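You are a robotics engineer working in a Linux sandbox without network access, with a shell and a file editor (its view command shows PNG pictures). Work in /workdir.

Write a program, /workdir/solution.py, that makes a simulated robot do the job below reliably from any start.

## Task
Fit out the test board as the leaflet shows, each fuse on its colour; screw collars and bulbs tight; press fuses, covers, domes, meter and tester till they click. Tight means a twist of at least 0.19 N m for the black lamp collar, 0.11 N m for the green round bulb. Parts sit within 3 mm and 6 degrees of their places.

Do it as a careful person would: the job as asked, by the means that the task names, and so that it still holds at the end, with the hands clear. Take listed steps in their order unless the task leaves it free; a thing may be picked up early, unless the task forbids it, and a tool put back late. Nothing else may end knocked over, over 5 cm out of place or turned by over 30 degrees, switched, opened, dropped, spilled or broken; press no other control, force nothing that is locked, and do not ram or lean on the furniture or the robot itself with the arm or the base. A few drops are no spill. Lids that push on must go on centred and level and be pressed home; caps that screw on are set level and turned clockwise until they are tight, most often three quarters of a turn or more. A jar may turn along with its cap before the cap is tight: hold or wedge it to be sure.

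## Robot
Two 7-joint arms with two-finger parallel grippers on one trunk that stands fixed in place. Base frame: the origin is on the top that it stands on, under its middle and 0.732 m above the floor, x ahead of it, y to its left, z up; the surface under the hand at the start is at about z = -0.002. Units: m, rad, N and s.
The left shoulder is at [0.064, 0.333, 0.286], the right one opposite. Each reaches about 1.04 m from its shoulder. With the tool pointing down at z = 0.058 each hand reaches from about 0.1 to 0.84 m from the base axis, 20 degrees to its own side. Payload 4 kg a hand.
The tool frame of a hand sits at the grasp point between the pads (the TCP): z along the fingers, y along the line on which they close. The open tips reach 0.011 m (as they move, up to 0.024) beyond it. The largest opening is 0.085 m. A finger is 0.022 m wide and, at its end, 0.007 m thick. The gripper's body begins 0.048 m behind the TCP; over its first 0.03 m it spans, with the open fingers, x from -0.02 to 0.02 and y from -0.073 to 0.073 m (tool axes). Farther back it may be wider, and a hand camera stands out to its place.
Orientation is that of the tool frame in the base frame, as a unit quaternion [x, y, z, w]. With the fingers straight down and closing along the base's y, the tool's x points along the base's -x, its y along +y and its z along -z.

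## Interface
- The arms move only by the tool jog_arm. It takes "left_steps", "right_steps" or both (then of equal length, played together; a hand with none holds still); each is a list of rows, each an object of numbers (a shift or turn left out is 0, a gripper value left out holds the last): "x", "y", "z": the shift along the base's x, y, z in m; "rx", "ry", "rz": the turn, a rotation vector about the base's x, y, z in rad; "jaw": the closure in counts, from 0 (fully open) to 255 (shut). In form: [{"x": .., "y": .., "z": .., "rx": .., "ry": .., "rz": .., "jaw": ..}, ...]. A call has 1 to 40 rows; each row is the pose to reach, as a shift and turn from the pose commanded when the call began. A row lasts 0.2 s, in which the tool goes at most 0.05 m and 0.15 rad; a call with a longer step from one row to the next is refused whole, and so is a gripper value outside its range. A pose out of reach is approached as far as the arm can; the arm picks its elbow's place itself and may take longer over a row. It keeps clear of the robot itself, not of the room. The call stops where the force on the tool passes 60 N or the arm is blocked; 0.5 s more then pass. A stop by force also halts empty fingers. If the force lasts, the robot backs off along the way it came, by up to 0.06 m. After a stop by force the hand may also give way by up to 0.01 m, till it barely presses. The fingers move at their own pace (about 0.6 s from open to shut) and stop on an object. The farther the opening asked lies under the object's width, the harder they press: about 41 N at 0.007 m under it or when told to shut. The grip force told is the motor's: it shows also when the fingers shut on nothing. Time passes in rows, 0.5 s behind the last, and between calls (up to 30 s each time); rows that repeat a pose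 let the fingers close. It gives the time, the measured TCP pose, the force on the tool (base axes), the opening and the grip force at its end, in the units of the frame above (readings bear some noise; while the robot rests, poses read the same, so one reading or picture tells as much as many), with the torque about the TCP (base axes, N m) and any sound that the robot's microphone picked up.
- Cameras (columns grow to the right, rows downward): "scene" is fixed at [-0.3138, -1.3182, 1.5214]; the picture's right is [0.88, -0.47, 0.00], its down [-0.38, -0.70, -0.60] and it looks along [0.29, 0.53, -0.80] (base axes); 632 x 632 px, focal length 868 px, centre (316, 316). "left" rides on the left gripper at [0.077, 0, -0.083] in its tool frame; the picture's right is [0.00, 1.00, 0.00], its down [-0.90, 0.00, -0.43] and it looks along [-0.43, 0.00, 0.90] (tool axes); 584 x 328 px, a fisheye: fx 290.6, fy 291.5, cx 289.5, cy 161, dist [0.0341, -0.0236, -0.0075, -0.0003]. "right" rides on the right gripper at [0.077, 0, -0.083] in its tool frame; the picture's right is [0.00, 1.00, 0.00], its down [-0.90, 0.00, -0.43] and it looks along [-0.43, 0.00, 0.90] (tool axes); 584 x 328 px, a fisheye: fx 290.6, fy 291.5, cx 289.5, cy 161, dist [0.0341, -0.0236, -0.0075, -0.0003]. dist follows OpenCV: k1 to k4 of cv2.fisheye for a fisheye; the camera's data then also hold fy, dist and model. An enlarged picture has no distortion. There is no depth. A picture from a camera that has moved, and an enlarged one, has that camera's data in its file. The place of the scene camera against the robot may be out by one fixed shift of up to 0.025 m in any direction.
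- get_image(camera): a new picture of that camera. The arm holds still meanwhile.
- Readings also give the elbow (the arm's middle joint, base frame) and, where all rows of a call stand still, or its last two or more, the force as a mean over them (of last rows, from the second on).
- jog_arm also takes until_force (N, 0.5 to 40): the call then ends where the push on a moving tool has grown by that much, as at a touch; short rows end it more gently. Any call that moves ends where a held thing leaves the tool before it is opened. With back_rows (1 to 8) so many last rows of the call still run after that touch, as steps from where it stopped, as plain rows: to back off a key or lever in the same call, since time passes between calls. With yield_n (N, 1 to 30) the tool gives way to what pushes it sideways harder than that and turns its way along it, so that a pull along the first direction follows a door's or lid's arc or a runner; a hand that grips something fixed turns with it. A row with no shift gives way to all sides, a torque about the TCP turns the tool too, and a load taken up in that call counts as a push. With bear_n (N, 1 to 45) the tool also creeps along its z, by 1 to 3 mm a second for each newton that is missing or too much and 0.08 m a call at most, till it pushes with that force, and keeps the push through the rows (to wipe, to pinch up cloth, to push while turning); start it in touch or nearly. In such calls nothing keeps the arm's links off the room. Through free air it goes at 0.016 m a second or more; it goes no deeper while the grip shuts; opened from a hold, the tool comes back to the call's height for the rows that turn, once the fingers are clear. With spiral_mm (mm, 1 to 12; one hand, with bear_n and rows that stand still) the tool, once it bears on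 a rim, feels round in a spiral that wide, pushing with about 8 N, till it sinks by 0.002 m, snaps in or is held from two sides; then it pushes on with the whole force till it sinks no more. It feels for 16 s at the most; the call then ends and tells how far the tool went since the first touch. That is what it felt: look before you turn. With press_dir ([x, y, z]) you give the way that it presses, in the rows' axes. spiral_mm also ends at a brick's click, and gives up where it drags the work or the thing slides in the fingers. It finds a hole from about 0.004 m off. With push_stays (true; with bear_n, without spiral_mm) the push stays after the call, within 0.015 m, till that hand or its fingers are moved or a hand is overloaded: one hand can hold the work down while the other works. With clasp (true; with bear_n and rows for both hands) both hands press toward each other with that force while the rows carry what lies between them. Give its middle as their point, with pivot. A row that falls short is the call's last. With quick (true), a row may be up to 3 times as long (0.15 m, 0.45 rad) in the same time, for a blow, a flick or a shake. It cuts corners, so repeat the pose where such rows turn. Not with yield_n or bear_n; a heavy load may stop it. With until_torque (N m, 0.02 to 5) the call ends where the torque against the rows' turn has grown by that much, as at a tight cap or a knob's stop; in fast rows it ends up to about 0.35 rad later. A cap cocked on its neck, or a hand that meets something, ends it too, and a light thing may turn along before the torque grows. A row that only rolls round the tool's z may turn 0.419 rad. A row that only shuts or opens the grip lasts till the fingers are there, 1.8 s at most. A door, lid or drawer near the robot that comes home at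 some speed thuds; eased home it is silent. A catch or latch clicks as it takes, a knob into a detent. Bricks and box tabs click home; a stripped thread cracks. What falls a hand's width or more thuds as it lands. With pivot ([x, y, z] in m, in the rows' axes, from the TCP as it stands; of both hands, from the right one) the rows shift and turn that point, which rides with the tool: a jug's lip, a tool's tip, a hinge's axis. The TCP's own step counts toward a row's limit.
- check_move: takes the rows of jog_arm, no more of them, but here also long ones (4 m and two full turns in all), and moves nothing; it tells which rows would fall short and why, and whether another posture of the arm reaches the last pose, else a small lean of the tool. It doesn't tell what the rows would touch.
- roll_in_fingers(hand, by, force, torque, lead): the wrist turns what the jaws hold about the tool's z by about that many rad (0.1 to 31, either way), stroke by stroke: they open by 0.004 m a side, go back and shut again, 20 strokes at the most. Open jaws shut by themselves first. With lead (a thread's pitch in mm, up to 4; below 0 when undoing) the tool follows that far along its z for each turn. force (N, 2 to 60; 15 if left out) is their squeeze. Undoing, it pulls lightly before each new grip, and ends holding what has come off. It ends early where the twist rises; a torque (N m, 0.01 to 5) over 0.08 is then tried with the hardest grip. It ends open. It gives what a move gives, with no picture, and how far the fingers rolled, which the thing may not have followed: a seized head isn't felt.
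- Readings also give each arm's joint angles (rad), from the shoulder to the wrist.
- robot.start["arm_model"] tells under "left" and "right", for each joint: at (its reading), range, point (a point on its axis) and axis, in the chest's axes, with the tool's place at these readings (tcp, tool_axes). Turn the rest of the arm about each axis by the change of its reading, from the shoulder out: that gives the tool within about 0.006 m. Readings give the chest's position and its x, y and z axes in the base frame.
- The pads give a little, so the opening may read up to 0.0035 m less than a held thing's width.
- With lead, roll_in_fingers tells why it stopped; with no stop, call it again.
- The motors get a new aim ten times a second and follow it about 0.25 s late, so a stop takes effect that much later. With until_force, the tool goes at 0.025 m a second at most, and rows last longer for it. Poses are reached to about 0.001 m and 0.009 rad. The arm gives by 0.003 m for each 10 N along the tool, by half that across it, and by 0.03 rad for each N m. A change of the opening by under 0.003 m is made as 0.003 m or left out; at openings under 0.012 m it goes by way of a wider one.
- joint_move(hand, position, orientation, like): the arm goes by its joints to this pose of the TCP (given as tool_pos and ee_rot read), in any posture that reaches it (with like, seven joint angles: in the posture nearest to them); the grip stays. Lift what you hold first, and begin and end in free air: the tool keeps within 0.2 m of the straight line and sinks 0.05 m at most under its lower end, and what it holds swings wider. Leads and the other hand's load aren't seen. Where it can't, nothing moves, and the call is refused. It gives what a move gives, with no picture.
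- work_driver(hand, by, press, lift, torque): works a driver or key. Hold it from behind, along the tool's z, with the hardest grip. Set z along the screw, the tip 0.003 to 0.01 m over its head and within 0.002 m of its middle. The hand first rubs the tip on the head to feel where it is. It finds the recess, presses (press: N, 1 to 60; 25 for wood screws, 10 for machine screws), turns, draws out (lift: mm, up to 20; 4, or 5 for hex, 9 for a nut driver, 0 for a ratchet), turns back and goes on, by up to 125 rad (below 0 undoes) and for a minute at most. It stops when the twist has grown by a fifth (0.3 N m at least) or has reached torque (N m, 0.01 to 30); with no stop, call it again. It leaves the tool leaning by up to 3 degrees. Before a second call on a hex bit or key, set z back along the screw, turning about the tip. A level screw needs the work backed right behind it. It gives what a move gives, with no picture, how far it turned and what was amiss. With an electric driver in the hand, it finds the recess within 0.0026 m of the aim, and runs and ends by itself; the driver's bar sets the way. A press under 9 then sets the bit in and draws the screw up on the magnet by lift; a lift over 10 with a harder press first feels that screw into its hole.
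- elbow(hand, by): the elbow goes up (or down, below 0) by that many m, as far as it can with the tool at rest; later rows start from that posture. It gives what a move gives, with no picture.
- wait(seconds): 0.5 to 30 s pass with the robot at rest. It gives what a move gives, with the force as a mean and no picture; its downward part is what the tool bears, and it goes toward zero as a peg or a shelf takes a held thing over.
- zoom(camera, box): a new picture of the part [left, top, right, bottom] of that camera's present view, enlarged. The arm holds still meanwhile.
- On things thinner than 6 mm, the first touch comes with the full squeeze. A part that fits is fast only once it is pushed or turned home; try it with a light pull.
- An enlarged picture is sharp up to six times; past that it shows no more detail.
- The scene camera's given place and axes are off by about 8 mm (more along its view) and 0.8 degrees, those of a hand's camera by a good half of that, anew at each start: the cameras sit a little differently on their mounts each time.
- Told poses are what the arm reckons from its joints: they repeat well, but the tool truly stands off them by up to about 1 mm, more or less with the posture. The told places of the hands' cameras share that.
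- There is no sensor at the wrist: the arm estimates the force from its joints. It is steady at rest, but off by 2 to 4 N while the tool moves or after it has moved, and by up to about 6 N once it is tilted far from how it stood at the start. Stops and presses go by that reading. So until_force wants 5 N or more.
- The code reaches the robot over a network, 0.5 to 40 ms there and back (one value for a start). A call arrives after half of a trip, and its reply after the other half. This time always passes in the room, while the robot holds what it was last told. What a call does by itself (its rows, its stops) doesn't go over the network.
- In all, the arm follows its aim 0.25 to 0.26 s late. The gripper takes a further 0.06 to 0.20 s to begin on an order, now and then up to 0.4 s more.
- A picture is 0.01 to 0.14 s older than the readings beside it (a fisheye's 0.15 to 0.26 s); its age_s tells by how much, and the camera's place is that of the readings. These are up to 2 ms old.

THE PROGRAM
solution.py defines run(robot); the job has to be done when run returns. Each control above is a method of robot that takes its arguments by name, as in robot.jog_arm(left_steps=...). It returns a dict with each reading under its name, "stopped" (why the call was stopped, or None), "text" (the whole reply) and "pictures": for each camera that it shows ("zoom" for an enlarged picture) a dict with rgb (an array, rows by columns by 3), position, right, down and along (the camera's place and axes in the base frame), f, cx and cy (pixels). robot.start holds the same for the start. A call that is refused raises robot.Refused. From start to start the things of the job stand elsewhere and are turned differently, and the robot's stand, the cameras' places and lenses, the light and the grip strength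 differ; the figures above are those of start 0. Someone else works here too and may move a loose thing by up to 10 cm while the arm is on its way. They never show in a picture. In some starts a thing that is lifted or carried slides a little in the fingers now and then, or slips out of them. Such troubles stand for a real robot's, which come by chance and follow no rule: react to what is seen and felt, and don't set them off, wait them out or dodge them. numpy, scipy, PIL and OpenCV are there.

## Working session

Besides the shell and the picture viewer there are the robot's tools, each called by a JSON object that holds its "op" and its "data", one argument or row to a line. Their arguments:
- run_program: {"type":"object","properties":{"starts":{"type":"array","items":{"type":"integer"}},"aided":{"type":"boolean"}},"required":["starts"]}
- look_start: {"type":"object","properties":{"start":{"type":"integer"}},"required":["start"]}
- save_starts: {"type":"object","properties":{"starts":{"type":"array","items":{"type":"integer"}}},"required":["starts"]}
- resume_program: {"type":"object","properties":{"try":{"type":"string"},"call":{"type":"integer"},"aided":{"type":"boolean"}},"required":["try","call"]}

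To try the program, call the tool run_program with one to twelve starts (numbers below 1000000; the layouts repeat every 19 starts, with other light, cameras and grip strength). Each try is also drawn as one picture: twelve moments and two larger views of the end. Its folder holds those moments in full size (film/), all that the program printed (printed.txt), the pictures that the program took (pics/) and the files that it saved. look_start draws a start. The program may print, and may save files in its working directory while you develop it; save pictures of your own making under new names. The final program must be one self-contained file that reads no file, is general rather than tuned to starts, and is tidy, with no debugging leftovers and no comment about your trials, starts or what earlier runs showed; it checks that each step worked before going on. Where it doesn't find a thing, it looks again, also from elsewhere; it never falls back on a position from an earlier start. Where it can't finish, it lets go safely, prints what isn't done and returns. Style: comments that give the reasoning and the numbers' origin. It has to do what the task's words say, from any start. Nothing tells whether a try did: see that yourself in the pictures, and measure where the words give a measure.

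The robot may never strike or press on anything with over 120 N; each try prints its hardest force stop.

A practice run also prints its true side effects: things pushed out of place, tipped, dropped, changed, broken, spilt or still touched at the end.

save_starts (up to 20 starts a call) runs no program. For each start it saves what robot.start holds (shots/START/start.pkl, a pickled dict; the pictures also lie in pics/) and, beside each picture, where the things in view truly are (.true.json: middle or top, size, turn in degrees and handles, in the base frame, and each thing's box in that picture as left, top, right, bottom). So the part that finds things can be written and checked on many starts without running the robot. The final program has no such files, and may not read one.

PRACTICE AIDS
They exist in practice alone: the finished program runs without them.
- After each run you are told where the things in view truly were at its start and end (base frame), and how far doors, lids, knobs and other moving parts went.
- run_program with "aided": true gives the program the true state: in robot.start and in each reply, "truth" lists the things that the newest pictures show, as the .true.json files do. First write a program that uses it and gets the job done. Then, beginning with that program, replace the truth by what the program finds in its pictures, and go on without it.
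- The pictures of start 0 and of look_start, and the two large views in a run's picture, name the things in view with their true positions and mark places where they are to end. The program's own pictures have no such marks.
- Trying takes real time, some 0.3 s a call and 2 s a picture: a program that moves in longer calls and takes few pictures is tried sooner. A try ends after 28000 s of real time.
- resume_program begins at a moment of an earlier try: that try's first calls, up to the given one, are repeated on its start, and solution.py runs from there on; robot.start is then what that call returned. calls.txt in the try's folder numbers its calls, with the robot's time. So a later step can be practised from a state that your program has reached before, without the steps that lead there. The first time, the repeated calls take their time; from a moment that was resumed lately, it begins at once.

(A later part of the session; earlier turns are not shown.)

{"op": "run_program", "data": {
  "starts": [133,134,135,139,142,143,146,147,148,149,150,151]
}}

```text
start 133: the program ran to its end; ended at 1103 s after 495 calls; force stops 0; side effects: none; picture: runs/021_start133/film.png
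truly, at the start (base frame, m): porcelain tumbler switch middle [0.432, 0.023, 0.012], turned -7.0 degrees; porcelain lamp holder middle [0.081, -0.424, 0.007], turned -74.0 degrees; porcelain tumbler switch middle [0.258, -0.05, 0.012], turned 76.0 degrees; porcelain lamp holder middle [0.141, -0.833, 0.007], turned 19.0 degrees; red cartridge fuse middle [0.033, -0.132, 0.003], turned 97.0 degrees; yellow cartridge fuse middle [0.175, -0.092, 0.003], turned 133.0 degrees; blue cartridge fuse middle [0.024, -0.086, 0.003], turned 94.0 degrees; porcelain fuse cover middle [0.426, -0.315, 0.008], turned -91.0 degrees; porcelain fuse cover middle [0.528, -0.154, 0.008], turned 41.0 degrees; porcelain fuse cover middle [0.099, 0.087, 0.008], turned 114.0 degrees; brown switch dome middle [0.279, 0.039, 0.005], turned 41.0 degrees; brown switch dome middle [0.341, -0.748, 0.005], turned 118.0 degrees; square volt meter middle [0.589, -0.045, 0.008], turned -169.0 degrees; orange socket tester middle [0.264, -0.844, 0.014], turned -110.0 degrees; black lamp collar middle [0.152, -0.67, 0.007], turned 49.0 degrees; black lamp collar middle [0.496, -0.751, 0.007], turned -15.0 degrees
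truly, at the end (base frame, m): porcelain tumbler switch middle [0.219, -0.405, 0.036], turned -90.0 degrees; porcelain lamp holder middle [0.324, -0.49, 0.031], turned -31.0 degrees; porcelain tumbler switch middle [0.22, -0.49, 0.036], turned -94.0 degrees; porcelain lamp holder middle [0.323, -0.404, 0.031], turned 78.0 degrees; red cartridge fuse middle [0.216, -0.203, 0.029], turned -89.0 degrees; yellow cartridge fuse middle [0.217, -0.261, 0.029], turned -89.0 degrees; blue cartridge fuse middle [0.218, -0.319, 0.029], turned -89.0 degrees; porcelain fuse cover middle [0.216, -0.203, 0.032], turned -89.0 degrees; porcelain fuse cover middle [0.217, -0.261, 0.032], turned 91.0 degrees; porcelain fuse cover middle [0.218, -0.319, 0.032], turned 91.0 degrees; brown switch dome middle [0.219, -0.405, 0.029], turned 28.0 degrees; brown switch dome middle [0.22, -0.491, 0.029], turned 134.0 degrees; square volt meter middle [0.32, -0.216, 0.026], turned -89.0 degrees; black lamp collar middle [0.324, -0.489, 0.031], turned 93.0 degrees; black lamp collar middle [0.323, -0.403, 0.031], turned 15.0 degrees; green round bulb middle [0.323, -0.403, 0.059], turned 159.0 degrees
Trying again: the fuse cover has been moved
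Trying again: this cover belongs on another fuse
Trying again: this cover belongs on another fuse
The board is fitted out.

start 134: the program ran to its end; ended at 1081 s after 489 calls; force stops 0; side effects: none; picture: runs/021_start134/film.png
truly, at the start (base frame, m): porcelain tumbler switch middle [0.635, 0.357, 0.017], turned 134.0 degrees; porcelain lamp holder middle [0.459, -0.32, 0.012], turned 91.0 degrees; porcelain tumbler switch middle [0.689, 0.169, 0.017], turned 13.0 degrees; porcelain lamp holder middle [0.404, -0.428, 0.012], turned -80.0 degrees; red cartridge fuse middle [0.443, 0.555, 0.007], turned 97.0 degrees; yellow cartridge fuse middle [0.349, 0.388, 0.007], turned -134.0 degrees; blue cartridge fuse middle [0.185, 0.173, 0.007], turned 158.0 degrees; porcelain fuse cover middle [0.452, 0.345, 0.012], turned -103.0 degrees; porcelain fuse cover middle [0.369, 0.48, 0.012], turned -125.0 degrees; porcelain fuse cover middle [0.677, 0.502, 0.012], turned -118.0 degrees; brown switch dome middle [0.514, 0.452, 0.009], turned 110.0 degrees; brown switch dome middle [0.248, -0.399, 0.009], turned -97.0 degrees; square volt meter middle [0.592, 0.27, 0.013], turned 88.0 degrees; orange socket tester middle [0.062, -0.212, 0.018], turned -118.0 degrees; black lamp collar middle [0.314, -0.313, 0.011], turned -140.0 degrees; black lamp collar middle [0.519, 0.005, 0.011], turned -86.0 degrees
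truly, at the end (base frame, m): porcelain tumbler switch middle [0.311, 0.025, 0.041], turned 80.0 degrees; porcelain lamp holder middle [0.413, 0.007, 0.036], turned 153.0 degrees; porcelain tumbler switch middle [0.295, -0.059, 0.041], turned 79.0 degrees; porcelain lamp holder middle [0.397, -0.078, 0.036], turned -36.0 degrees; red cartridge fuse middle [0.348, 0.224, 0.033], turned 79.0 degrees; yellow cartridge fuse middle [0.337, 0.167, 0.033], turned -101.0 degrees; blue cartridge fuse middle [0.327, 0.11, 0.034], turned 79.0 degrees; porcelain fuse cover middle [0.347, 0.224, 0.036], turned -101.0 degrees; porcelain fuse cover middle [0.337, 0.167, 0.036], turned 80.0 degrees; porcelain fuse cover middle [0.326, 0.11, 0.036], turned -101.0 degrees; brown switch dome middle [0.31, 0.026, 0.033], turned 30.0 degrees; brown switch dome middle [0.295, -0.059, 0.033], turned -68.0 degrees; square volt meter middle [0.447, 0.191, 0.031], turned -100.0 degrees; orange socket tester middle [0.432, 0.107, 0.04], turned -101.0 degrees; black lamp collar middle [0.397, -0.078, 0.035], turned -106.0 degrees; black lamp collar middle [0.413, 0.007, 0.035], turned -64.0 degrees
Trying again: a move was cut short: stopped in row 5 (right hand): the held thing left the tool; the commanded pose is now the measured one
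The board is fitted out.

start 135: the program ran to its end; ended at 1103 s after 512 calls; force stops 0; side effects: none; picture: runs/021_start135/film.png
truly, at the start (base frame, m): porcelain tumbler switch middle [0.457, 0.16, 0.019], turned -180.0 degrees; porcelain lamp holder middle [0.298, -0.479, 0.014], turned -163.0 degrees; porcelain tumbler switch middle [0.477, 0.252, 0.019], turned -152.0 degrees; porcelain lamp holder middle [0.416, -0.581, 0.014], turned -142.0 degrees; red cartridge fuse middle [0.121, 0.217, 0.01], turned -129.0 degrees; yellow cartridge fuse middle [0.12, 0.092, 0.01], turned 165.0 degrees; blue cartridge fuse middle [0.534, 0.147, 0.01], turned -167.0 degrees; porcelain fuse cover middle [0.503, 0.006, 0.014], turned -126.0 degrees; porcelain fuse cover middle [0.317, 0.44, 0.014], turned -103.0 degrees; porcelain fuse cover middle [0.332, 0.31, 0.014], turned 156.0 degrees; brown switch dome middle [0.585, 0.239, 0.011], turned 30.0 degrees; brown switch dome middle [0.506, -0.323, 0.011], turned 123.0 degrees; square volt meter middle [0.33, 0.174, 0.015], turned 27.0 degrees; orange socket tester middle [0.468, -0.201, 0.02], turned -51.0 degrees; black lamp collar middle [0.088, -0.215, 0.013], turned -142.0 degrees; black lamp collar middle [0.104, -0.435, 0.013], turned -126.0 degrees
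truly, at the end (base frame, m): porcelain tumbler switch middle [0.281, -0.198, 0.043], turned 88.0 degrees; porcelain lamp holder middle [0.384, -0.202, 0.038], turned -106.0 degrees; porcelain tumbler switch middle [0.284, -0.112, 0.043], turned 88.0 degrees; porcelain lamp holder middle [0.388, -0.117, 0.038], turned -86.0 degrees; red cartridge fuse middle [0.292, 0.09, 0.036], turned -92.0 degrees; yellow cartridge fuse middle [0.289, 0.032, 0.036], turned 88.0 degrees; blue cartridge fuse middle [0.287, -0.026, 0.036], turned 88.0 degrees; porcelain fuse cover middle [0.291, 0.09, 0.039], turned -92.0 degrees; porcelain fuse cover middle [0.289, 0.032, 0.039], turned 88.0 degrees; porcelain fuse cover middle [0.287, -0.026, 0.039], turned 88.0 degrees; brown switch dome middle [0.284, -0.112, 0.036], turned -27.0 degrees; brown switch dome middle [0.281, -0.198, 0.036], turned 168.0 degrees; square volt meter middle [0.395, 0.071, 0.033], turned -92.0 degrees; orange socket tester middle [0.392, -0.014, 0.043], turned -92.0 degrees; black lamp collar middle [0.388, -0.116, 0.038], turned 141.0 degrees; black lamp collar middle [0.385, -0.202, 0.038], turned -37.0 degrees
Trying again: this cover belongs on another fuse
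Trying again: this cover belongs on another fuse
The board is fitted out.

start 139: the program ran to its end; ended at 1325 s after 541 calls; force stops 1, the hardest at 65 N; side effects: none; picture: runs/021_start139/film.png
truly, at the start (base frame, m): porcelain tumbler switch middle [0.187, -0.142, 0.011], turned 68.0 degrees; porcelain lamp holder middle [0.606, -0.533, 0.006], turned 11.0 degrees; porcelain tumbler switch middle [0.248, 0.017, 0.011], turned -60.0 degrees; porcelain lamp holder middle [0.562, -0.634, 0.006], turned 120.0 degrees; red cartridge fuse middle [0.062, -0.08, 0.001], turned 109.0 degrees; yellow cartridge fuse middle [0.408, 0.217, 0.001], turned 4.0 degrees; blue cartridge fuse middle [0.463, 0.033, 0.001], turned 103.0 degrees; porcelain fuse cover middle [0.636, 0.11, 0.006], turned 79.0 degrees; porcelain fuse cover middle [0.284, 0.127, 0.006], turned 168.0 degrees; porcelain fuse cover middle [0.237, 0.259, 0.006], turned -74.0 degrees; brown switch dome middle [0.515, 0.229, 0.003], turned -88.0 degrees; brown switch dome middle [0.166, -0.496, 0.003], turned 153.0 degrees; square volt meter middle [0.513, 0.119, 0.007], turned 123.0 degrees; orange socket tester middle [0.257, -0.651, 0.012], turned 102.0 degrees; black lamp collar middle [0.388, -0.666, 0.005], turned 104.0 degrees; black lamp collar middle [0.588, -0.44, 0.005], turned -145.0 degrees
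truly, at the end (base frame, m): porcelain tumbler switch middle [0.336, -0.355, 0.035], turned 100.0 degrees; porcelain lamp holder middle [0.424, -0.254, 0.03], turned 33.0 degrees; porcelain tumbler switch middle [0.322, -0.27, 0.035], turned -81.0 degrees; porcelain lamp holder middle [0.439, -0.339, 0.03], turned 138.0 degrees; yellow cartridge fuse middle [0.3, -0.128, 0.027], turned -81.0 degrees; blue cartridge fuse middle [0.309, -0.186, 0.027], turned 99.0 degrees; porcelain fuse cover middle [0.29, -0.071, 0.03], turned 99.0 degrees; porcelain fuse cover middle [0.299, -0.128, 0.03], turned -81.0 degrees; porcelain fuse cover middle [0.308, -0.186, 0.03], turned -81.0 degrees; brown switch dome middle [0.322, -0.27, 0.027], turned -122.0 degrees; brown switch dome middle [0.336, -0.355, 0.027], turned -154.0 degrees; square volt meter middle [0.395, -0.069, 0.025], turned -81.0 degrees; orange socket tester middle [0.409, -0.153, 0.034], turned -81.0 degrees; black lamp collar middle [0.425, -0.254, 0.029], turned 158.0 degrees; black lamp collar middle [0.439, -0.339, 0.029], turned -135.0 degrees; green round bulb middle [0.439, -0.339, 0.058], turned 29.0 degrees
Trying again: this cover belongs on another fuse
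Trying again: this cover belongs on another fuse
Trying again: the bulb does not sit as it should
Trying again: a move was cut short: stopped in row 3 (right hand): the force on the tool passed its limit at 65 N (the readings are from after the stop); the commanded pose is now the measured one
Trying again: the bulb does not sit as it should
The board is fitted out.

start 142: the program ran to its end; ended at 1402 s after 631 calls; force stops 3, the hardest at 74 N; side effects: none; picture: runs/021_start142/film.png
truly, at the start (base frame, m): porcelain tumbler switch middle [0.45, 0.197, 0.011], turned -63.0 degrees; porcelain lamp holder middle [0.423, -0.636, 0.006], turned 103.0 degrees; porcelain tumbler switch middle [0.507, 0.356, 0.011], turned 133.0 degrees; porcelain lamp holder middle [0.462, -0.337, 0.006], turned 5.0 degrees; red cartridge fuse middle [0.087, -0.016, 0.001], turned 29.0 degrees; yellow cartridge fuse middle [0.207, 0.159, 0.001], turned -27.0 degrees; blue cartridge fuse middle [0.342, 0.376, 0.001], turned -88.0 degrees; porcelain fuse cover middle [0.505, 0.066, 0.006], turned 140.0 degrees; porcelain fuse cover middle [0.369, 0.24, 0.006], turned -16.0 degrees; porcelain fuse cover middle [0.28, 0.148, 0.006], turned 138.0 degrees; brown switch dome middle [0.26, 0.276, 0.003], turned 35.0 degrees; brown switch dome middle [0.228, -0.579, 0.003], turned -90.0 degrees; square volt meter middle [0.588, 0.176, 0.007], turned 19.0 degrees; orange socket tester middle [0.059, -0.568, 0.012], turned 138.0 degrees; black lamp collar middle [0.455, -0.195, 0.005], turned -111.0 degrees; black lamp collar middle [0.549, -0.531, 0.005], turned -146.0 degrees
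truly, at the end (base frame, m): porcelain tumbler switch middle [0.27, -0.255, 0.035], turned -93.0 degrees; porcelain lamp holder middle [0.378, -0.176, 0.03], turned 14.0 degrees; porcelain tumbler switch middle [0.275, -0.169, 0.035], turned 87.0 degrees; porcelain lamp holder middle [0.373, -0.262, 0.03], turned -28.0 degrees; red cartridge fuse middle [0.29, 0.032, 0.028], turned -94.0 degrees; yellow cartridge fuse middle [0.285, -0.025, 0.027], turned -94.0 degrees; blue cartridge fuse middle [0.281, -0.083, 0.027], turned -94.0 degrees; porcelain fuse cover middle [0.289, 0.033, 0.03], turned 86.0 degrees; porcelain fuse cover middle [0.285, -0.025, 0.03], turned -94.0 degrees; porcelain fuse cover middle [0.281, -0.083, 0.03], turned 86.0 degrees; brown switch dome middle [0.275, -0.169, 0.027], turned 21.0 degrees; brown switch dome middle [0.269, -0.255, 0.027], turned 7.0 degrees; square volt meter middle [0.392, 0.01, 0.025], turned -94.0 degrees; orange socket tester middle [0.386, -0.075, 0.034], turned -94.0 degrees; black lamp collar middle [0.379, -0.176, 0.029], turned 71.0 degrees; black lamp collar middle [0.373, -0.262, 0.029], turned -92.0 degrees
Trying again: this cover belongs on another fuse
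Trying again: this cover belongs on another fuse
Trying again: this cover belongs on another fuse
Trying again: the lamp collar does not sit as it should
Trying again: a move was cut short: stopped in row 3 (right hand): the force on the tool passed its limit at 74 N (the readings are from after the stop); the commanded pose is now the measured one
Trying again: a move was cut short: stopped in row 3 (right hand): the held thing left the tool; the commanded pose is now the measured one
Trying again: a move was cut short: stopped in row 3 (right hand): the force on the tool passed its limit at 60 N (the readings are from after the stop); the commanded pose is now the measured one
Trying again: a move was cut short: stopped in row 3 (right hand): the force on the tool passed its limit at 60 N (the readings are from after the stop); the commanded pose is now the measured one
The board is fitted out.

start 143: the program ran to its end; ended at 1553 s after 725 calls; force stops 0; side effects: none; picture: runs/021_start143/film.png
truly, at the start (base frame, m): porcelain tumbler switch middle [0.551, -0.218, 0.01], turned 150.0 degrees; porcelain lamp holder middle [-0.028, -0.687, 0.005], turned 57.0 degrees; porcelain tumbler switch middle [0.041, -0.146, 0.01], turned -142.0 degrees; porcelain lamp holder middle [0.241, -0.946, 0.005], turned 137.0 degrees; red cartridge fuse middle [0.019, -0.22, 0.001], turned -155.0 degrees; yellow cartridge fuse middle [0.056, -0.444, 0.001], turned 22.0 degrees; blue cartridge fuse middle [0.109, -0.074, 0.001], turned -141.0 degrees; porcelain fuse cover middle [0.411, -0.108, 0.006], turned 153.0 degrees; porcelain fuse cover middle [0.548, -0.088, 0.006], turned -36.0 degrees; porcelain fuse cover middle [0.246, -0.106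, 0.006], turned 81.0 degrees; brown switch dome middle [0.433, 0.003, 0.003], turned 8.0 degrees; brown switch dome middle [-0.005, -0.561, 0.003], turned -177.0 degrees; square volt meter middle [0.369, -0.203, 0.006], turned 128.0 degrees; orange socket tester middle [0.038, -0.969, 0.012], turned 97.0 degrees; black lamp collar middle [0.306, -0.856, 0.005], turned 179.0 degrees; black lamp collar middle [0.381, -0.543, 0.005], turned 81.0 degrees
truly, at the end (base frame, m): porcelain tumbler switch middle [0.169, -0.593, 0.034], turned 82.0 degrees; porcelain tumbler switch middle [0.182, -0.508, 0.034], turned 82.0 degrees; porcelain lamp holder middle [0.285, -0.523, 0.029], turned 169.0 degrees; red cartridge fuse middle [0.212, -0.308, 0.027], turned 81.0 degrees; yellow cartridge fuse middle [0.204, -0.365, 0.027], turned 81.0 degrees; blue cartridge fuse middle [0.195, -0.422, 0.027], turned -99.0 degrees; porcelain fuse cover middle [0.212, -0.308, 0.03], turned 81.0 degrees; porcelain fuse cover middle [0.203, -0.365, 0.03], turned 82.0 degrees; porcelain fuse cover middle [0.194, -0.422, 0.03], turned 81.0 degrees; brown switch dome middle [0.169, -0.592, 0.027], turned -99.0 degrees; brown switch dome middle [0.182, -0.507, 0.027], turned -174.0 degrees; square volt meter middle [0.312, -0.338, 0.025], turned -99.0 degrees; orange socket tester middle [0.3, -0.422, 0.033], turned -99.0 degrees; black lamp collar middle [0.285, -0.523, 0.029], turned -158.0 degrees; black lamp collar middle [0.272, -0.608, 0.029], turned 57.0 degrees; green round bulb middle [0.285, -0.523, 0.057], turned 8.0 degrees
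Trying again: 50 is not a number from 1 to 45
Trying again: the yellow fuse does not sit as it should
Trying again: this cover belongs on another fuse
Trying again: this cover belongs on another fuse
Trying again: the meter is not where it was
Trying again: the bulb does not sit as it should
Trying again: the fingers did not close on the bulb
Trying again: the fingers did not close on the bulb
Trying again: the fingers did not close on the bulb
Trying again: the bulb does not sit as it should
Trying again: the bulb is not where it was
Giving up: a bulb could not be found or fitted
Not done: bulb

start 146: the program ran to its end; ended at 1038 s after 464 calls; force stops 0; side effects: none; picture: runs/021_start146/film.png
truly, at the start (base frame, m): porcelain tumbler switch middle [0.405, 0.074, 0.016], turned -169.0 degrees; porcelain lamp holder middle [0.151, -0.468, 0.011], turned 60.0 degrees; porcelain tumbler switch middle [0.433, 0.326, 0.016], turned -121.0 degrees; porcelain lamp holder middle [0.289, -0.527, 0.011], turned 41.0 degrees; red cartridge fuse middle [0.075, 0.097, 0.007], turned 79.0 degrees; yellow cartridge fuse middle [0.402, 0.161, 0.007], turned -157.0 degrees; blue cartridge fuse middle [0.545, 0.092, 0.007], turned 101.0 degrees; porcelain fuse cover middle [0.225, 0.17, 0.012], turned 3.0 degrees; porcelain fuse cover middle [0.314, 0.139, 0.012], turned -78.0 degrees; porcelain fuse cover middle [0.365, 0.257, 0.012], turned -17.0 degrees; brown switch dome middle [0.227, 0.3, 0.009], turned 152.0 degrees; brown switch dome middle [0.206, -0.581, 0.009], turned -136.0 degrees; square volt meter middle [0.297, 0.057, 0.012], turned -162.0 degrees; orange socket tester middle [0.486, -0.338, 0.018], turned -15.0 degrees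; black lamp collar middle [0.5, -0.589, 0.011], turned 19.0 degrees; black lamp collar middle [0.635, -0.567, 0.011], turned 166.0 degrees
truly, at the end (base frame, m): porcelain tumbler switch middle [0.293, -0.23, 0.04], turned 99.0 degrees; porcelain lamp holder middle [0.409, -0.299, 0.035], turned 131.0 degrees; porcelain tumbler switch middle [0.307, -0.315, 0.04], turned 99.0 degrees; porcelain lamp holder middle [0.396, -0.215, 0.035], turned 104.0 degrees; red cartridge fuse middle [0.263, -0.031, 0.033], turned 99.0 degrees; yellow cartridge fuse middle [0.271, -0.088, 0.033], turned -81.0 degrees; blue cartridge fuse middle [0.28, -0.145, 0.033], turned 99.0 degrees; porcelain fuse cover middle [0.262, -0.031, 0.036], turned -81.0 degrees; porcelain fuse cover middle [0.271, -0.088, 0.036], turned -81.0 degrees; porcelain fuse cover middle [0.28, -0.145, 0.036], turned -81.0 degrees; brown switch dome middle [0.294, -0.23, 0.033], turned 148.0 degrees; brown switch dome middle [0.307, -0.315, 0.033], turned -140.0 degrees; square volt meter middle [0.367, -0.029, 0.03], turned -81.0 degrees; orange socket tester middle [0.381, -0.113, 0.04], turned -81.0 degrees; black lamp collar middle [0.41, -0.299, 0.035], turned 57.0 degrees; black lamp collar middle [0.396, -0.214, 0.035], turned 77.0 degrees
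The board is fitted out.

start 147: the program ran to its end; ended at 1160 s after 558 calls; force stops 0; side effects: none; picture: runs/021_start147/film.png
truly, at the start (base frame, m): porcelain tumbler switch middle [0.503, -0.124, 0.011], turned -161.0 degrees; porcelain lamp holder middle [0.466, -0.191, 0.006], turned -85.0 degrees; porcelain tumbler switch middle [0.576, 0.292, 0.011], turned 71.0 degrees; porcelain lamp holder middle [0.497, -0.48, 0.006], turned -61.0 degrees; red cartridge fuse middle [0.492, 0.322, 0.001], turned -37.0 degrees; yellow cartridge fuse middle [0.124, 0.225, 0.001], turned 26.0 degrees; blue cartridge fuse middle [0.312, 0.417, 0.001], turned 127.0 degrees; porcelain fuse cover middle [0.669, 0.17, 0.006], turned -17.0 degrees; porcelain fuse cover middle [0.427, 0.393, 0.006], turned 76.0 degrees; porcelain fuse cover middle [0.238, 0.397, 0.006], turned -5.0 degrees; brown switch dome middle [0.497, 0.231, 0.003], turned 160.0 degrees; brown switch dome middle [0.186, -0.396, 0.003], turned -67.0 degrees; square volt meter middle [0.512, 0.002, 0.007], turned -144.0 degrees; orange socket tester middle [0.138, 0.007, 0.012], turned -125.0 degrees; black lamp collar middle [0.412, -0.461, 0.005], turned -17.0 degrees; black lamp collar middle [0.113, -0.078, 0.005], turned -142.0 degrees
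truly, at the end (base frame, m): porcelain tumbler switch middle [0.271, -0.12, 0.035], turned 78.0 degrees; porcelain lamp holder middle [0.39, -0.057, 0.03], turned -84.0 degrees; porcelain tumbler switch middle [0.288, -0.036, 0.035], turned -107.0 degrees; porcelain lamp holder middle [0.373, -0.142, 0.03], turned -18.0 degrees; red cartridge fuse middle [0.328, 0.162, 0.027], turned -101.0 degrees; yellow cartridge fuse middle [0.315, 0.105, 0.027], turned 79.0 degrees; blue cartridge fuse middle [0.305, 0.048, 0.027], turned 79.0 degrees; porcelain fuse cover middle [0.327, 0.162, 0.03], turned -101.0 degrees; porcelain fuse cover middle [0.316, 0.105, 0.03], turned 79.0 degrees; porcelain fuse cover middle [0.304, 0.048, 0.03], turned -101.0 degrees; brown switch dome middle [0.287, -0.036, 0.027], turned 107.0 degrees; brown switch dome middle [0.27, -0.12, 0.027], turned -179.0 degrees; square volt meter middle [0.426, 0.127, 0.025], turned -102.0 degrees; orange socket tester middle [0.41, 0.043, 0.034], turned -101.0 degrees; black lamp collar middle [0.389, -0.057, 0.029], turned 46.0 degrees; black lamp collar middle [0.372, -0.141, 0.029], turned 160.0 degrees
Trying again: this cover belongs on another fuse
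Trying again: this cover belongs on another fuse
Trying again: this cover belongs on another fuse
Trying again: a move was cut short: stopped in row 5 (left hand): the held thing left the tool; the commanded pose is now the measured one
Trying again: a move was cut short: stopped in row 4 (left hand): the held thing left the tool; the commanded pose is now the measured one
Trying again: the bulb does not go in
The board is fitted out.

start 148: the program ran to its end; ended at 1047 s after 621 calls; force stops 0; side effects: none; picture: runs/021_start148/film.png
truly, at the start (base frame, m): porcelain tumbler switch middle [0.115, -0.236, 0.016], turned 54.0 degrees; porcelain lamp holder middle [0.476, -0.654, 0.011], turned -66.0 degrees; porcelain tumbler switch middle [0.106, -0.068, 0.016], turned 110.0 degrees; porcelain lamp holder middle [0.41, -0.726, 0.011], turned -35.0 degrees; red cartridge fuse middle [0.17, 0.086, 0.007], turned -79.0 degrees; yellow cartridge fuse middle [0.441, -0.011, 0.007], turned -36.0 degrees; blue cartridge fuse middle [0.385, 0.114, 0.007], turned 50.0 degrees; porcelain fuse cover middle [0.102, 0.098, 0.012], turned 177.0 degrees; porcelain fuse cover middle [0.264, -0.005, 0.012], turned 71.0 degrees; porcelain fuse cover middle [0.36, 0.054, 0.012], turned -95.0 degrees; brown switch dome middle [0.514, -0.127, 0.009], turned -85.0 degrees; brown switch dome middle [0.482, -0.85, 0.009], turned -9.0 degrees; square volt meter middle [0.475, -0.29, 0.012], turned 176.0 degrees; orange socket tester middle [0.158, -0.434, 0.018], turned 115.0 degrees; black lamp collar middle [0.478, -0.374, 0.011], turned -63.0 degrees; black lamp collar middle [0.213, -0.754, 0.011], turned -115.0 degrees
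truly, at the end (base frame, m): porcelain tumbler switch middle [0.25, -0.416, 0.04], turned -94.0 degrees; porcelain lamp holder middle [0.348, -0.51, 0.035], turned -59.0 degrees; porcelain tumbler switch middle [0.244, -0.501, 0.04], turned -94.0 degrees; porcelain lamp holder middle [0.355, -0.424, 0.035], turned 1.0 degrees; red cartridge fuse middle [0.267, -0.215, 0.033], turned -94.0 degrees; yellow cartridge fuse middle [0.262, -0.272, 0.033], turned 86.0 degrees; blue cartridge fuse middle [0.257, -0.33, 0.033], turned 86.0 degrees; porcelain fuse cover middle [0.266, -0.214, 0.036], turned 86.0 degrees; porcelain fuse cover middle [0.261, -0.272, 0.036], turned 86.0 degrees; porcelain fuse cover middle [0.257, -0.33, 0.036], turned -95.0 degrees; brown switch dome middle [0.244, -0.502, 0.033], turned -158.0 degrees; brown switch dome middle [0.25, -0.416, 0.033], turned 66.0 degrees; square volt meter middle [0.368, -0.238, 0.031], turned -94.0 degrees; orange socket tester middle [0.362, -0.322, 0.04], turned -95.0 degrees; black lamp collar middle [0.476, -0.43, 0.011], turned -65.0 degrees; black lamp collar middle [0.354, -0.424, 0.035], turned -63.0 degrees
Trying again: this cover belongs on another fuse
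Trying again: the switch does not sit as it should
Trying again: the fingers did not close on the switch
Trying again: the lamp collar is not where it was
Giving up: a lamp collar could not be found or fitted
Not done: lamp collar, bulb, bulb

start 149: the program ran to its end; ended at 1192 s after 551 calls; force stops 0; side effects: none; picture: runs/021_start149/film.png
truly, at the start (base frame, m): porcelain tumbler switch middle [0.543, 0.45, 0.015], turned 69.0 degrees; porcelain lamp holder middle [0.453, -0.503, 0.01], turned -167.0 degrees; porcelain tumbler switch middle [0.097, 0.087, 0.015], turned -88.0 degrees; porcelain lamp holder middle [0.607, -0.459, 0.01], turned 142.0 degrees; red cartridge fuse middle [0.367, 0.463, 0.005], turned -3.0 degrees; yellow cartridge fuse middle [0.194, -0.194, 0.005], turned -160.0 degrees; blue cartridge fuse middle [0.085, 0.159, 0.005], turned -13.0 degrees; porcelain fuse cover middle [0.427, 0.267, 0.01], turned 109.0 degrees; porcelain fuse cover middle [0.248, 0.183, 0.01], turned -114.0 degrees; porcelain fuse cover middle [0.457, 0.176, 0.01], turned 7.0 degrees; brown switch dome middle [0.186, 0.365, 0.007], turned 173.0 degrees; brown switch dome middle [0.251, -0.45, 0.007], turned -108.0 degrees; square volt meter middle [0.517, -0.047, 0.011], turned 123.0 degrees; orange socket tester middle [0.55, -0.243, 0.016], turned 115.0 degrees; black lamp collar middle [0.227, -0.577, 0.009], turned 48.0 degrees; black lamp collar middle [0.574, -0.374, 0.009], turned -16.0 degrees
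truly, at the end (base frame, m): porcelain tumbler switch middle [0.302, -0.144, 0.039], turned -81.0 degrees; porcelain lamp holder middle [0.418, -0.213, 0.034], turned -60.0 degrees; porcelain tumbler switch middle [0.315, -0.229, 0.039], turned -82.0 degrees; porcelain lamp holder middle [0.405, -0.128, 0.034], turned -170.0 degrees; red cartridge fuse middle [0.271, 0.056, 0.032], turned -81.0 degrees; porcelain fuse cover middle [0.271, 0.056, 0.035], turned 99.0 degrees; porcelain fuse cover middle [0.28, -0.001, 0.035], turned -81.0 degrees; porcelain fuse cover middle [0.289, -0.059, 0.035], turned 98.0 degrees; brown switch dome middle [0.315, -0.229, 0.032], turned -116.0 degrees; brown switch dome middle [0.302, -0.144, 0.032], turned 4.0 degrees; square volt meter middle [0.376, 0.057, 0.029], turned -81.0 degrees; orange socket tester middle [0.389, -0.027, 0.039], turned -81.0 degrees; black lamp collar middle [0.405, -0.128, 0.034], turned -79.0 degrees; black lamp collar middle [0.418, -0.213, 0.034], turned 6.0 degrees; green round bulb middle [0.418, -0.213, 0.062], turned 65.0 degrees; green round bulb middle [0.405, -0.128, 0.062], turned -52.0 degrees
Trying again: the red fuse is not where it was
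Trying again: the bulb does not go in
Trying again: the bulb does not go in
The board is fitted out.

start 150: the program ran to its end; ended at 1050 s after 483 calls; force stops 0; side effects: none; picture: runs/021_start150/film.png
truly, at the start (base frame, m): porcelain tumbler switch middle [0.182, 0.147, 0.017], turned 151.0 degrees; porcelain lamp holder middle [0.075, -0.522, 0.012], turned -92.0 degrees; porcelain tumbler switch middle [0.282, 0.062, 0.017], turned 40.0 degrees; porcelain lamp holder middle [0.063, -0.421, 0.012], turned 176.0 degrees; red cartridge fuse middle [0.377, 0.076, 0.007], turned -117.0 degrees; yellow cartridge fuse middle [0.412, 0.16, 0.007], turned 104.0 degrees; blue cartridge fuse middle [0.229, 0.258, 0.007], turned 106.0 degrees; porcelain fuse cover middle [0.47, -0.183, 0.012], turned 73.0 degrees; porcelain fuse cover middle [0.447, 0.053, 0.012], turned 178.0 degrees; porcelain fuse cover middle [0.352, 0.245, 0.012], turned -74.0 degrees; brown switch dome middle [0.609, -0.041, 0.009], turned 165.0 degrees; brown switch dome middle [0.362, -0.648, 0.009], turned -96.0 degrees; square volt meter middle [0.471, -0.275, 0.013], turned 10.0 degrees; orange socket tester middle [0.547, -0.62, 0.018], turned -85.0 degrees; black lamp collar middle [0.481, -0.693, 0.011], turned -8.0 degrees; black lamp collar middle [0.214, -0.662, 0.011], turned 64.0 degrees
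truly, at the end (base frame, m): porcelain tumbler switch middle [0.224, -0.344, 0.041], turned -95.0 degrees; porcelain lamp holder middle [0.337, -0.27, 0.036], turned -25.0 degrees; porcelain tumbler switch middle [0.234, -0.258, 0.041], turned 84.0 degrees; porcelain lamp holder middle [0.328, -0.354, 0.036], turned -98.0 degrees; red cartridge fuse middle [0.255, -0.057, 0.033], turned -96.0 degrees; yellow cartridge fuse middle [0.249, -0.115, 0.033], turned 84.0 degrees; blue cartridge fuse middle [0.242, -0.173, 0.033], turned 84.0 degrees; porcelain fuse cover middle [0.255, -0.057, 0.036], turned 84.0 degrees; porcelain fuse cover middle [0.249, -0.115, 0.036], turned 84.0 degrees; porcelain fuse cover middle [0.242, -0.173, 0.036], turned -96.0 degrees; brown switch dome middle [0.233, -0.258, 0.033], turned 125.0 degrees; brown switch dome middle [0.224, -0.344, 0.033], turned -66.0 degrees; square volt meter middle [0.357, -0.083, 0.031], turned -96.0 degrees; orange socket tester middle [0.348, -0.168, 0.04], turned -96.0 degrees; black lamp collar middle [0.337, -0.269, 0.035], turned 49.0 degrees; black lamp collar middle [0.328, -0.355, 0.035], turned 120.0 degrees
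Trying again: this cover belongs on another fuse
The board is fitted out.

start 151: the program ran to its end; ended at 1214 s after 562 calls; force stops 0; side effects: none; picture: runs/021_start151/film.png
truly, at the start (base frame, m): porcelain tumbler switch middle [0.494, 0.049, 0.018], turned 49.0 degrees; porcelain lamp holder middle [0.379, -0.59, 0.013], turned 171.0 degrees; porcelain tumbler switch middle [0.328, 0.265, 0.018], turned 39.0 degrees; porcelain lamp holder middle [0.102, -0.226, 0.013], turned -115.0 degrees; red cartridge fuse middle [0.415, 0.235, 0.008], turned 32.0 degrees; yellow cartridge fuse middle [0.116, 0.248, 0.008], turned -49.0 degrees; blue cartridge fuse middle [0.107, 0.024, 0.008], turned 0.0 degrees; porcelain fuse cover middle [0.172, -0.109, 0.013], turned -177.0 degrees; porcelain fuse cover middle [0.581, 0.153, 0.013], turned 90.0 degrees; porcelain fuse cover middle [0.411, 0.132, 0.013], turned 112.0 degrees; brown switch dome middle [0.506, 0.266, 0.01], turned 172.0 degrees; brown switch dome middle [0.287, -0.562, 0.01], turned -111.0 degrees; square volt meter middle [0.248, 0.154, 0.014], turned 73.0 degrees; orange socket tester middle [0.515, -0.155, 0.019], turned 83.0 degrees; black lamp collar middle [0.712, -0.531, 0.012], turned 105.0 degrees; black lamp collar middle [0.513, -0.635, 0.012], turned 51.0 degrees
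truly, at the end (base frame, m): porcelain tumbler switch middle [0.305, -0.219, 0.042], turned 98.0 degrees; porcelain lamp holder middle [0.409, -0.204, 0.037], turned -128.0 degrees; porcelain tumbler switch middle [0.318, -0.305, 0.042], turned -82.0 degrees; porcelain lamp holder middle [0.422, -0.289, 0.037], turned -114.0 degrees; red cartridge fuse middle [0.277, -0.019, 0.034], turned -82.0 degrees; yellow cartridge fuse middle [0.285, -0.077, 0.035], turned 98.0 degrees; blue cartridge fuse middle [0.293, -0.134, 0.034], turned 98.0 degrees; porcelain fuse cover middle [0.276, -0.019, 0.037], turned 98.0 degrees; porcelain fuse cover middle [0.285, -0.077, 0.037], turned 98.0 degrees; porcelain fuse cover middle [0.293, -0.134, 0.037], turned 98.0 degrees; brown switch dome middle [0.318, -0.304, 0.034], turned 108.0 degrees; brown switch dome middle [0.305, -0.219, 0.034], turned 11.0 degrees; square volt meter middle [0.381, -0.019, 0.032], turned -81.0 degrees; orange socket tester middle [0.394, -0.103, 0.041], turned -82.0 degrees; black lamp collar middle [0.408, -0.204, 0.036], turned 165.0 degrees; black lamp collar middle [0.421, -0.289, 0.036], turned 85.0 degrees
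Trying again: this cover belongs on another fuse
Trying again: the tester does not go in
Trying again: 50 is not a number from 1 to 45
Trying again: the tester does not sit as it should
The board is fitted out.
```

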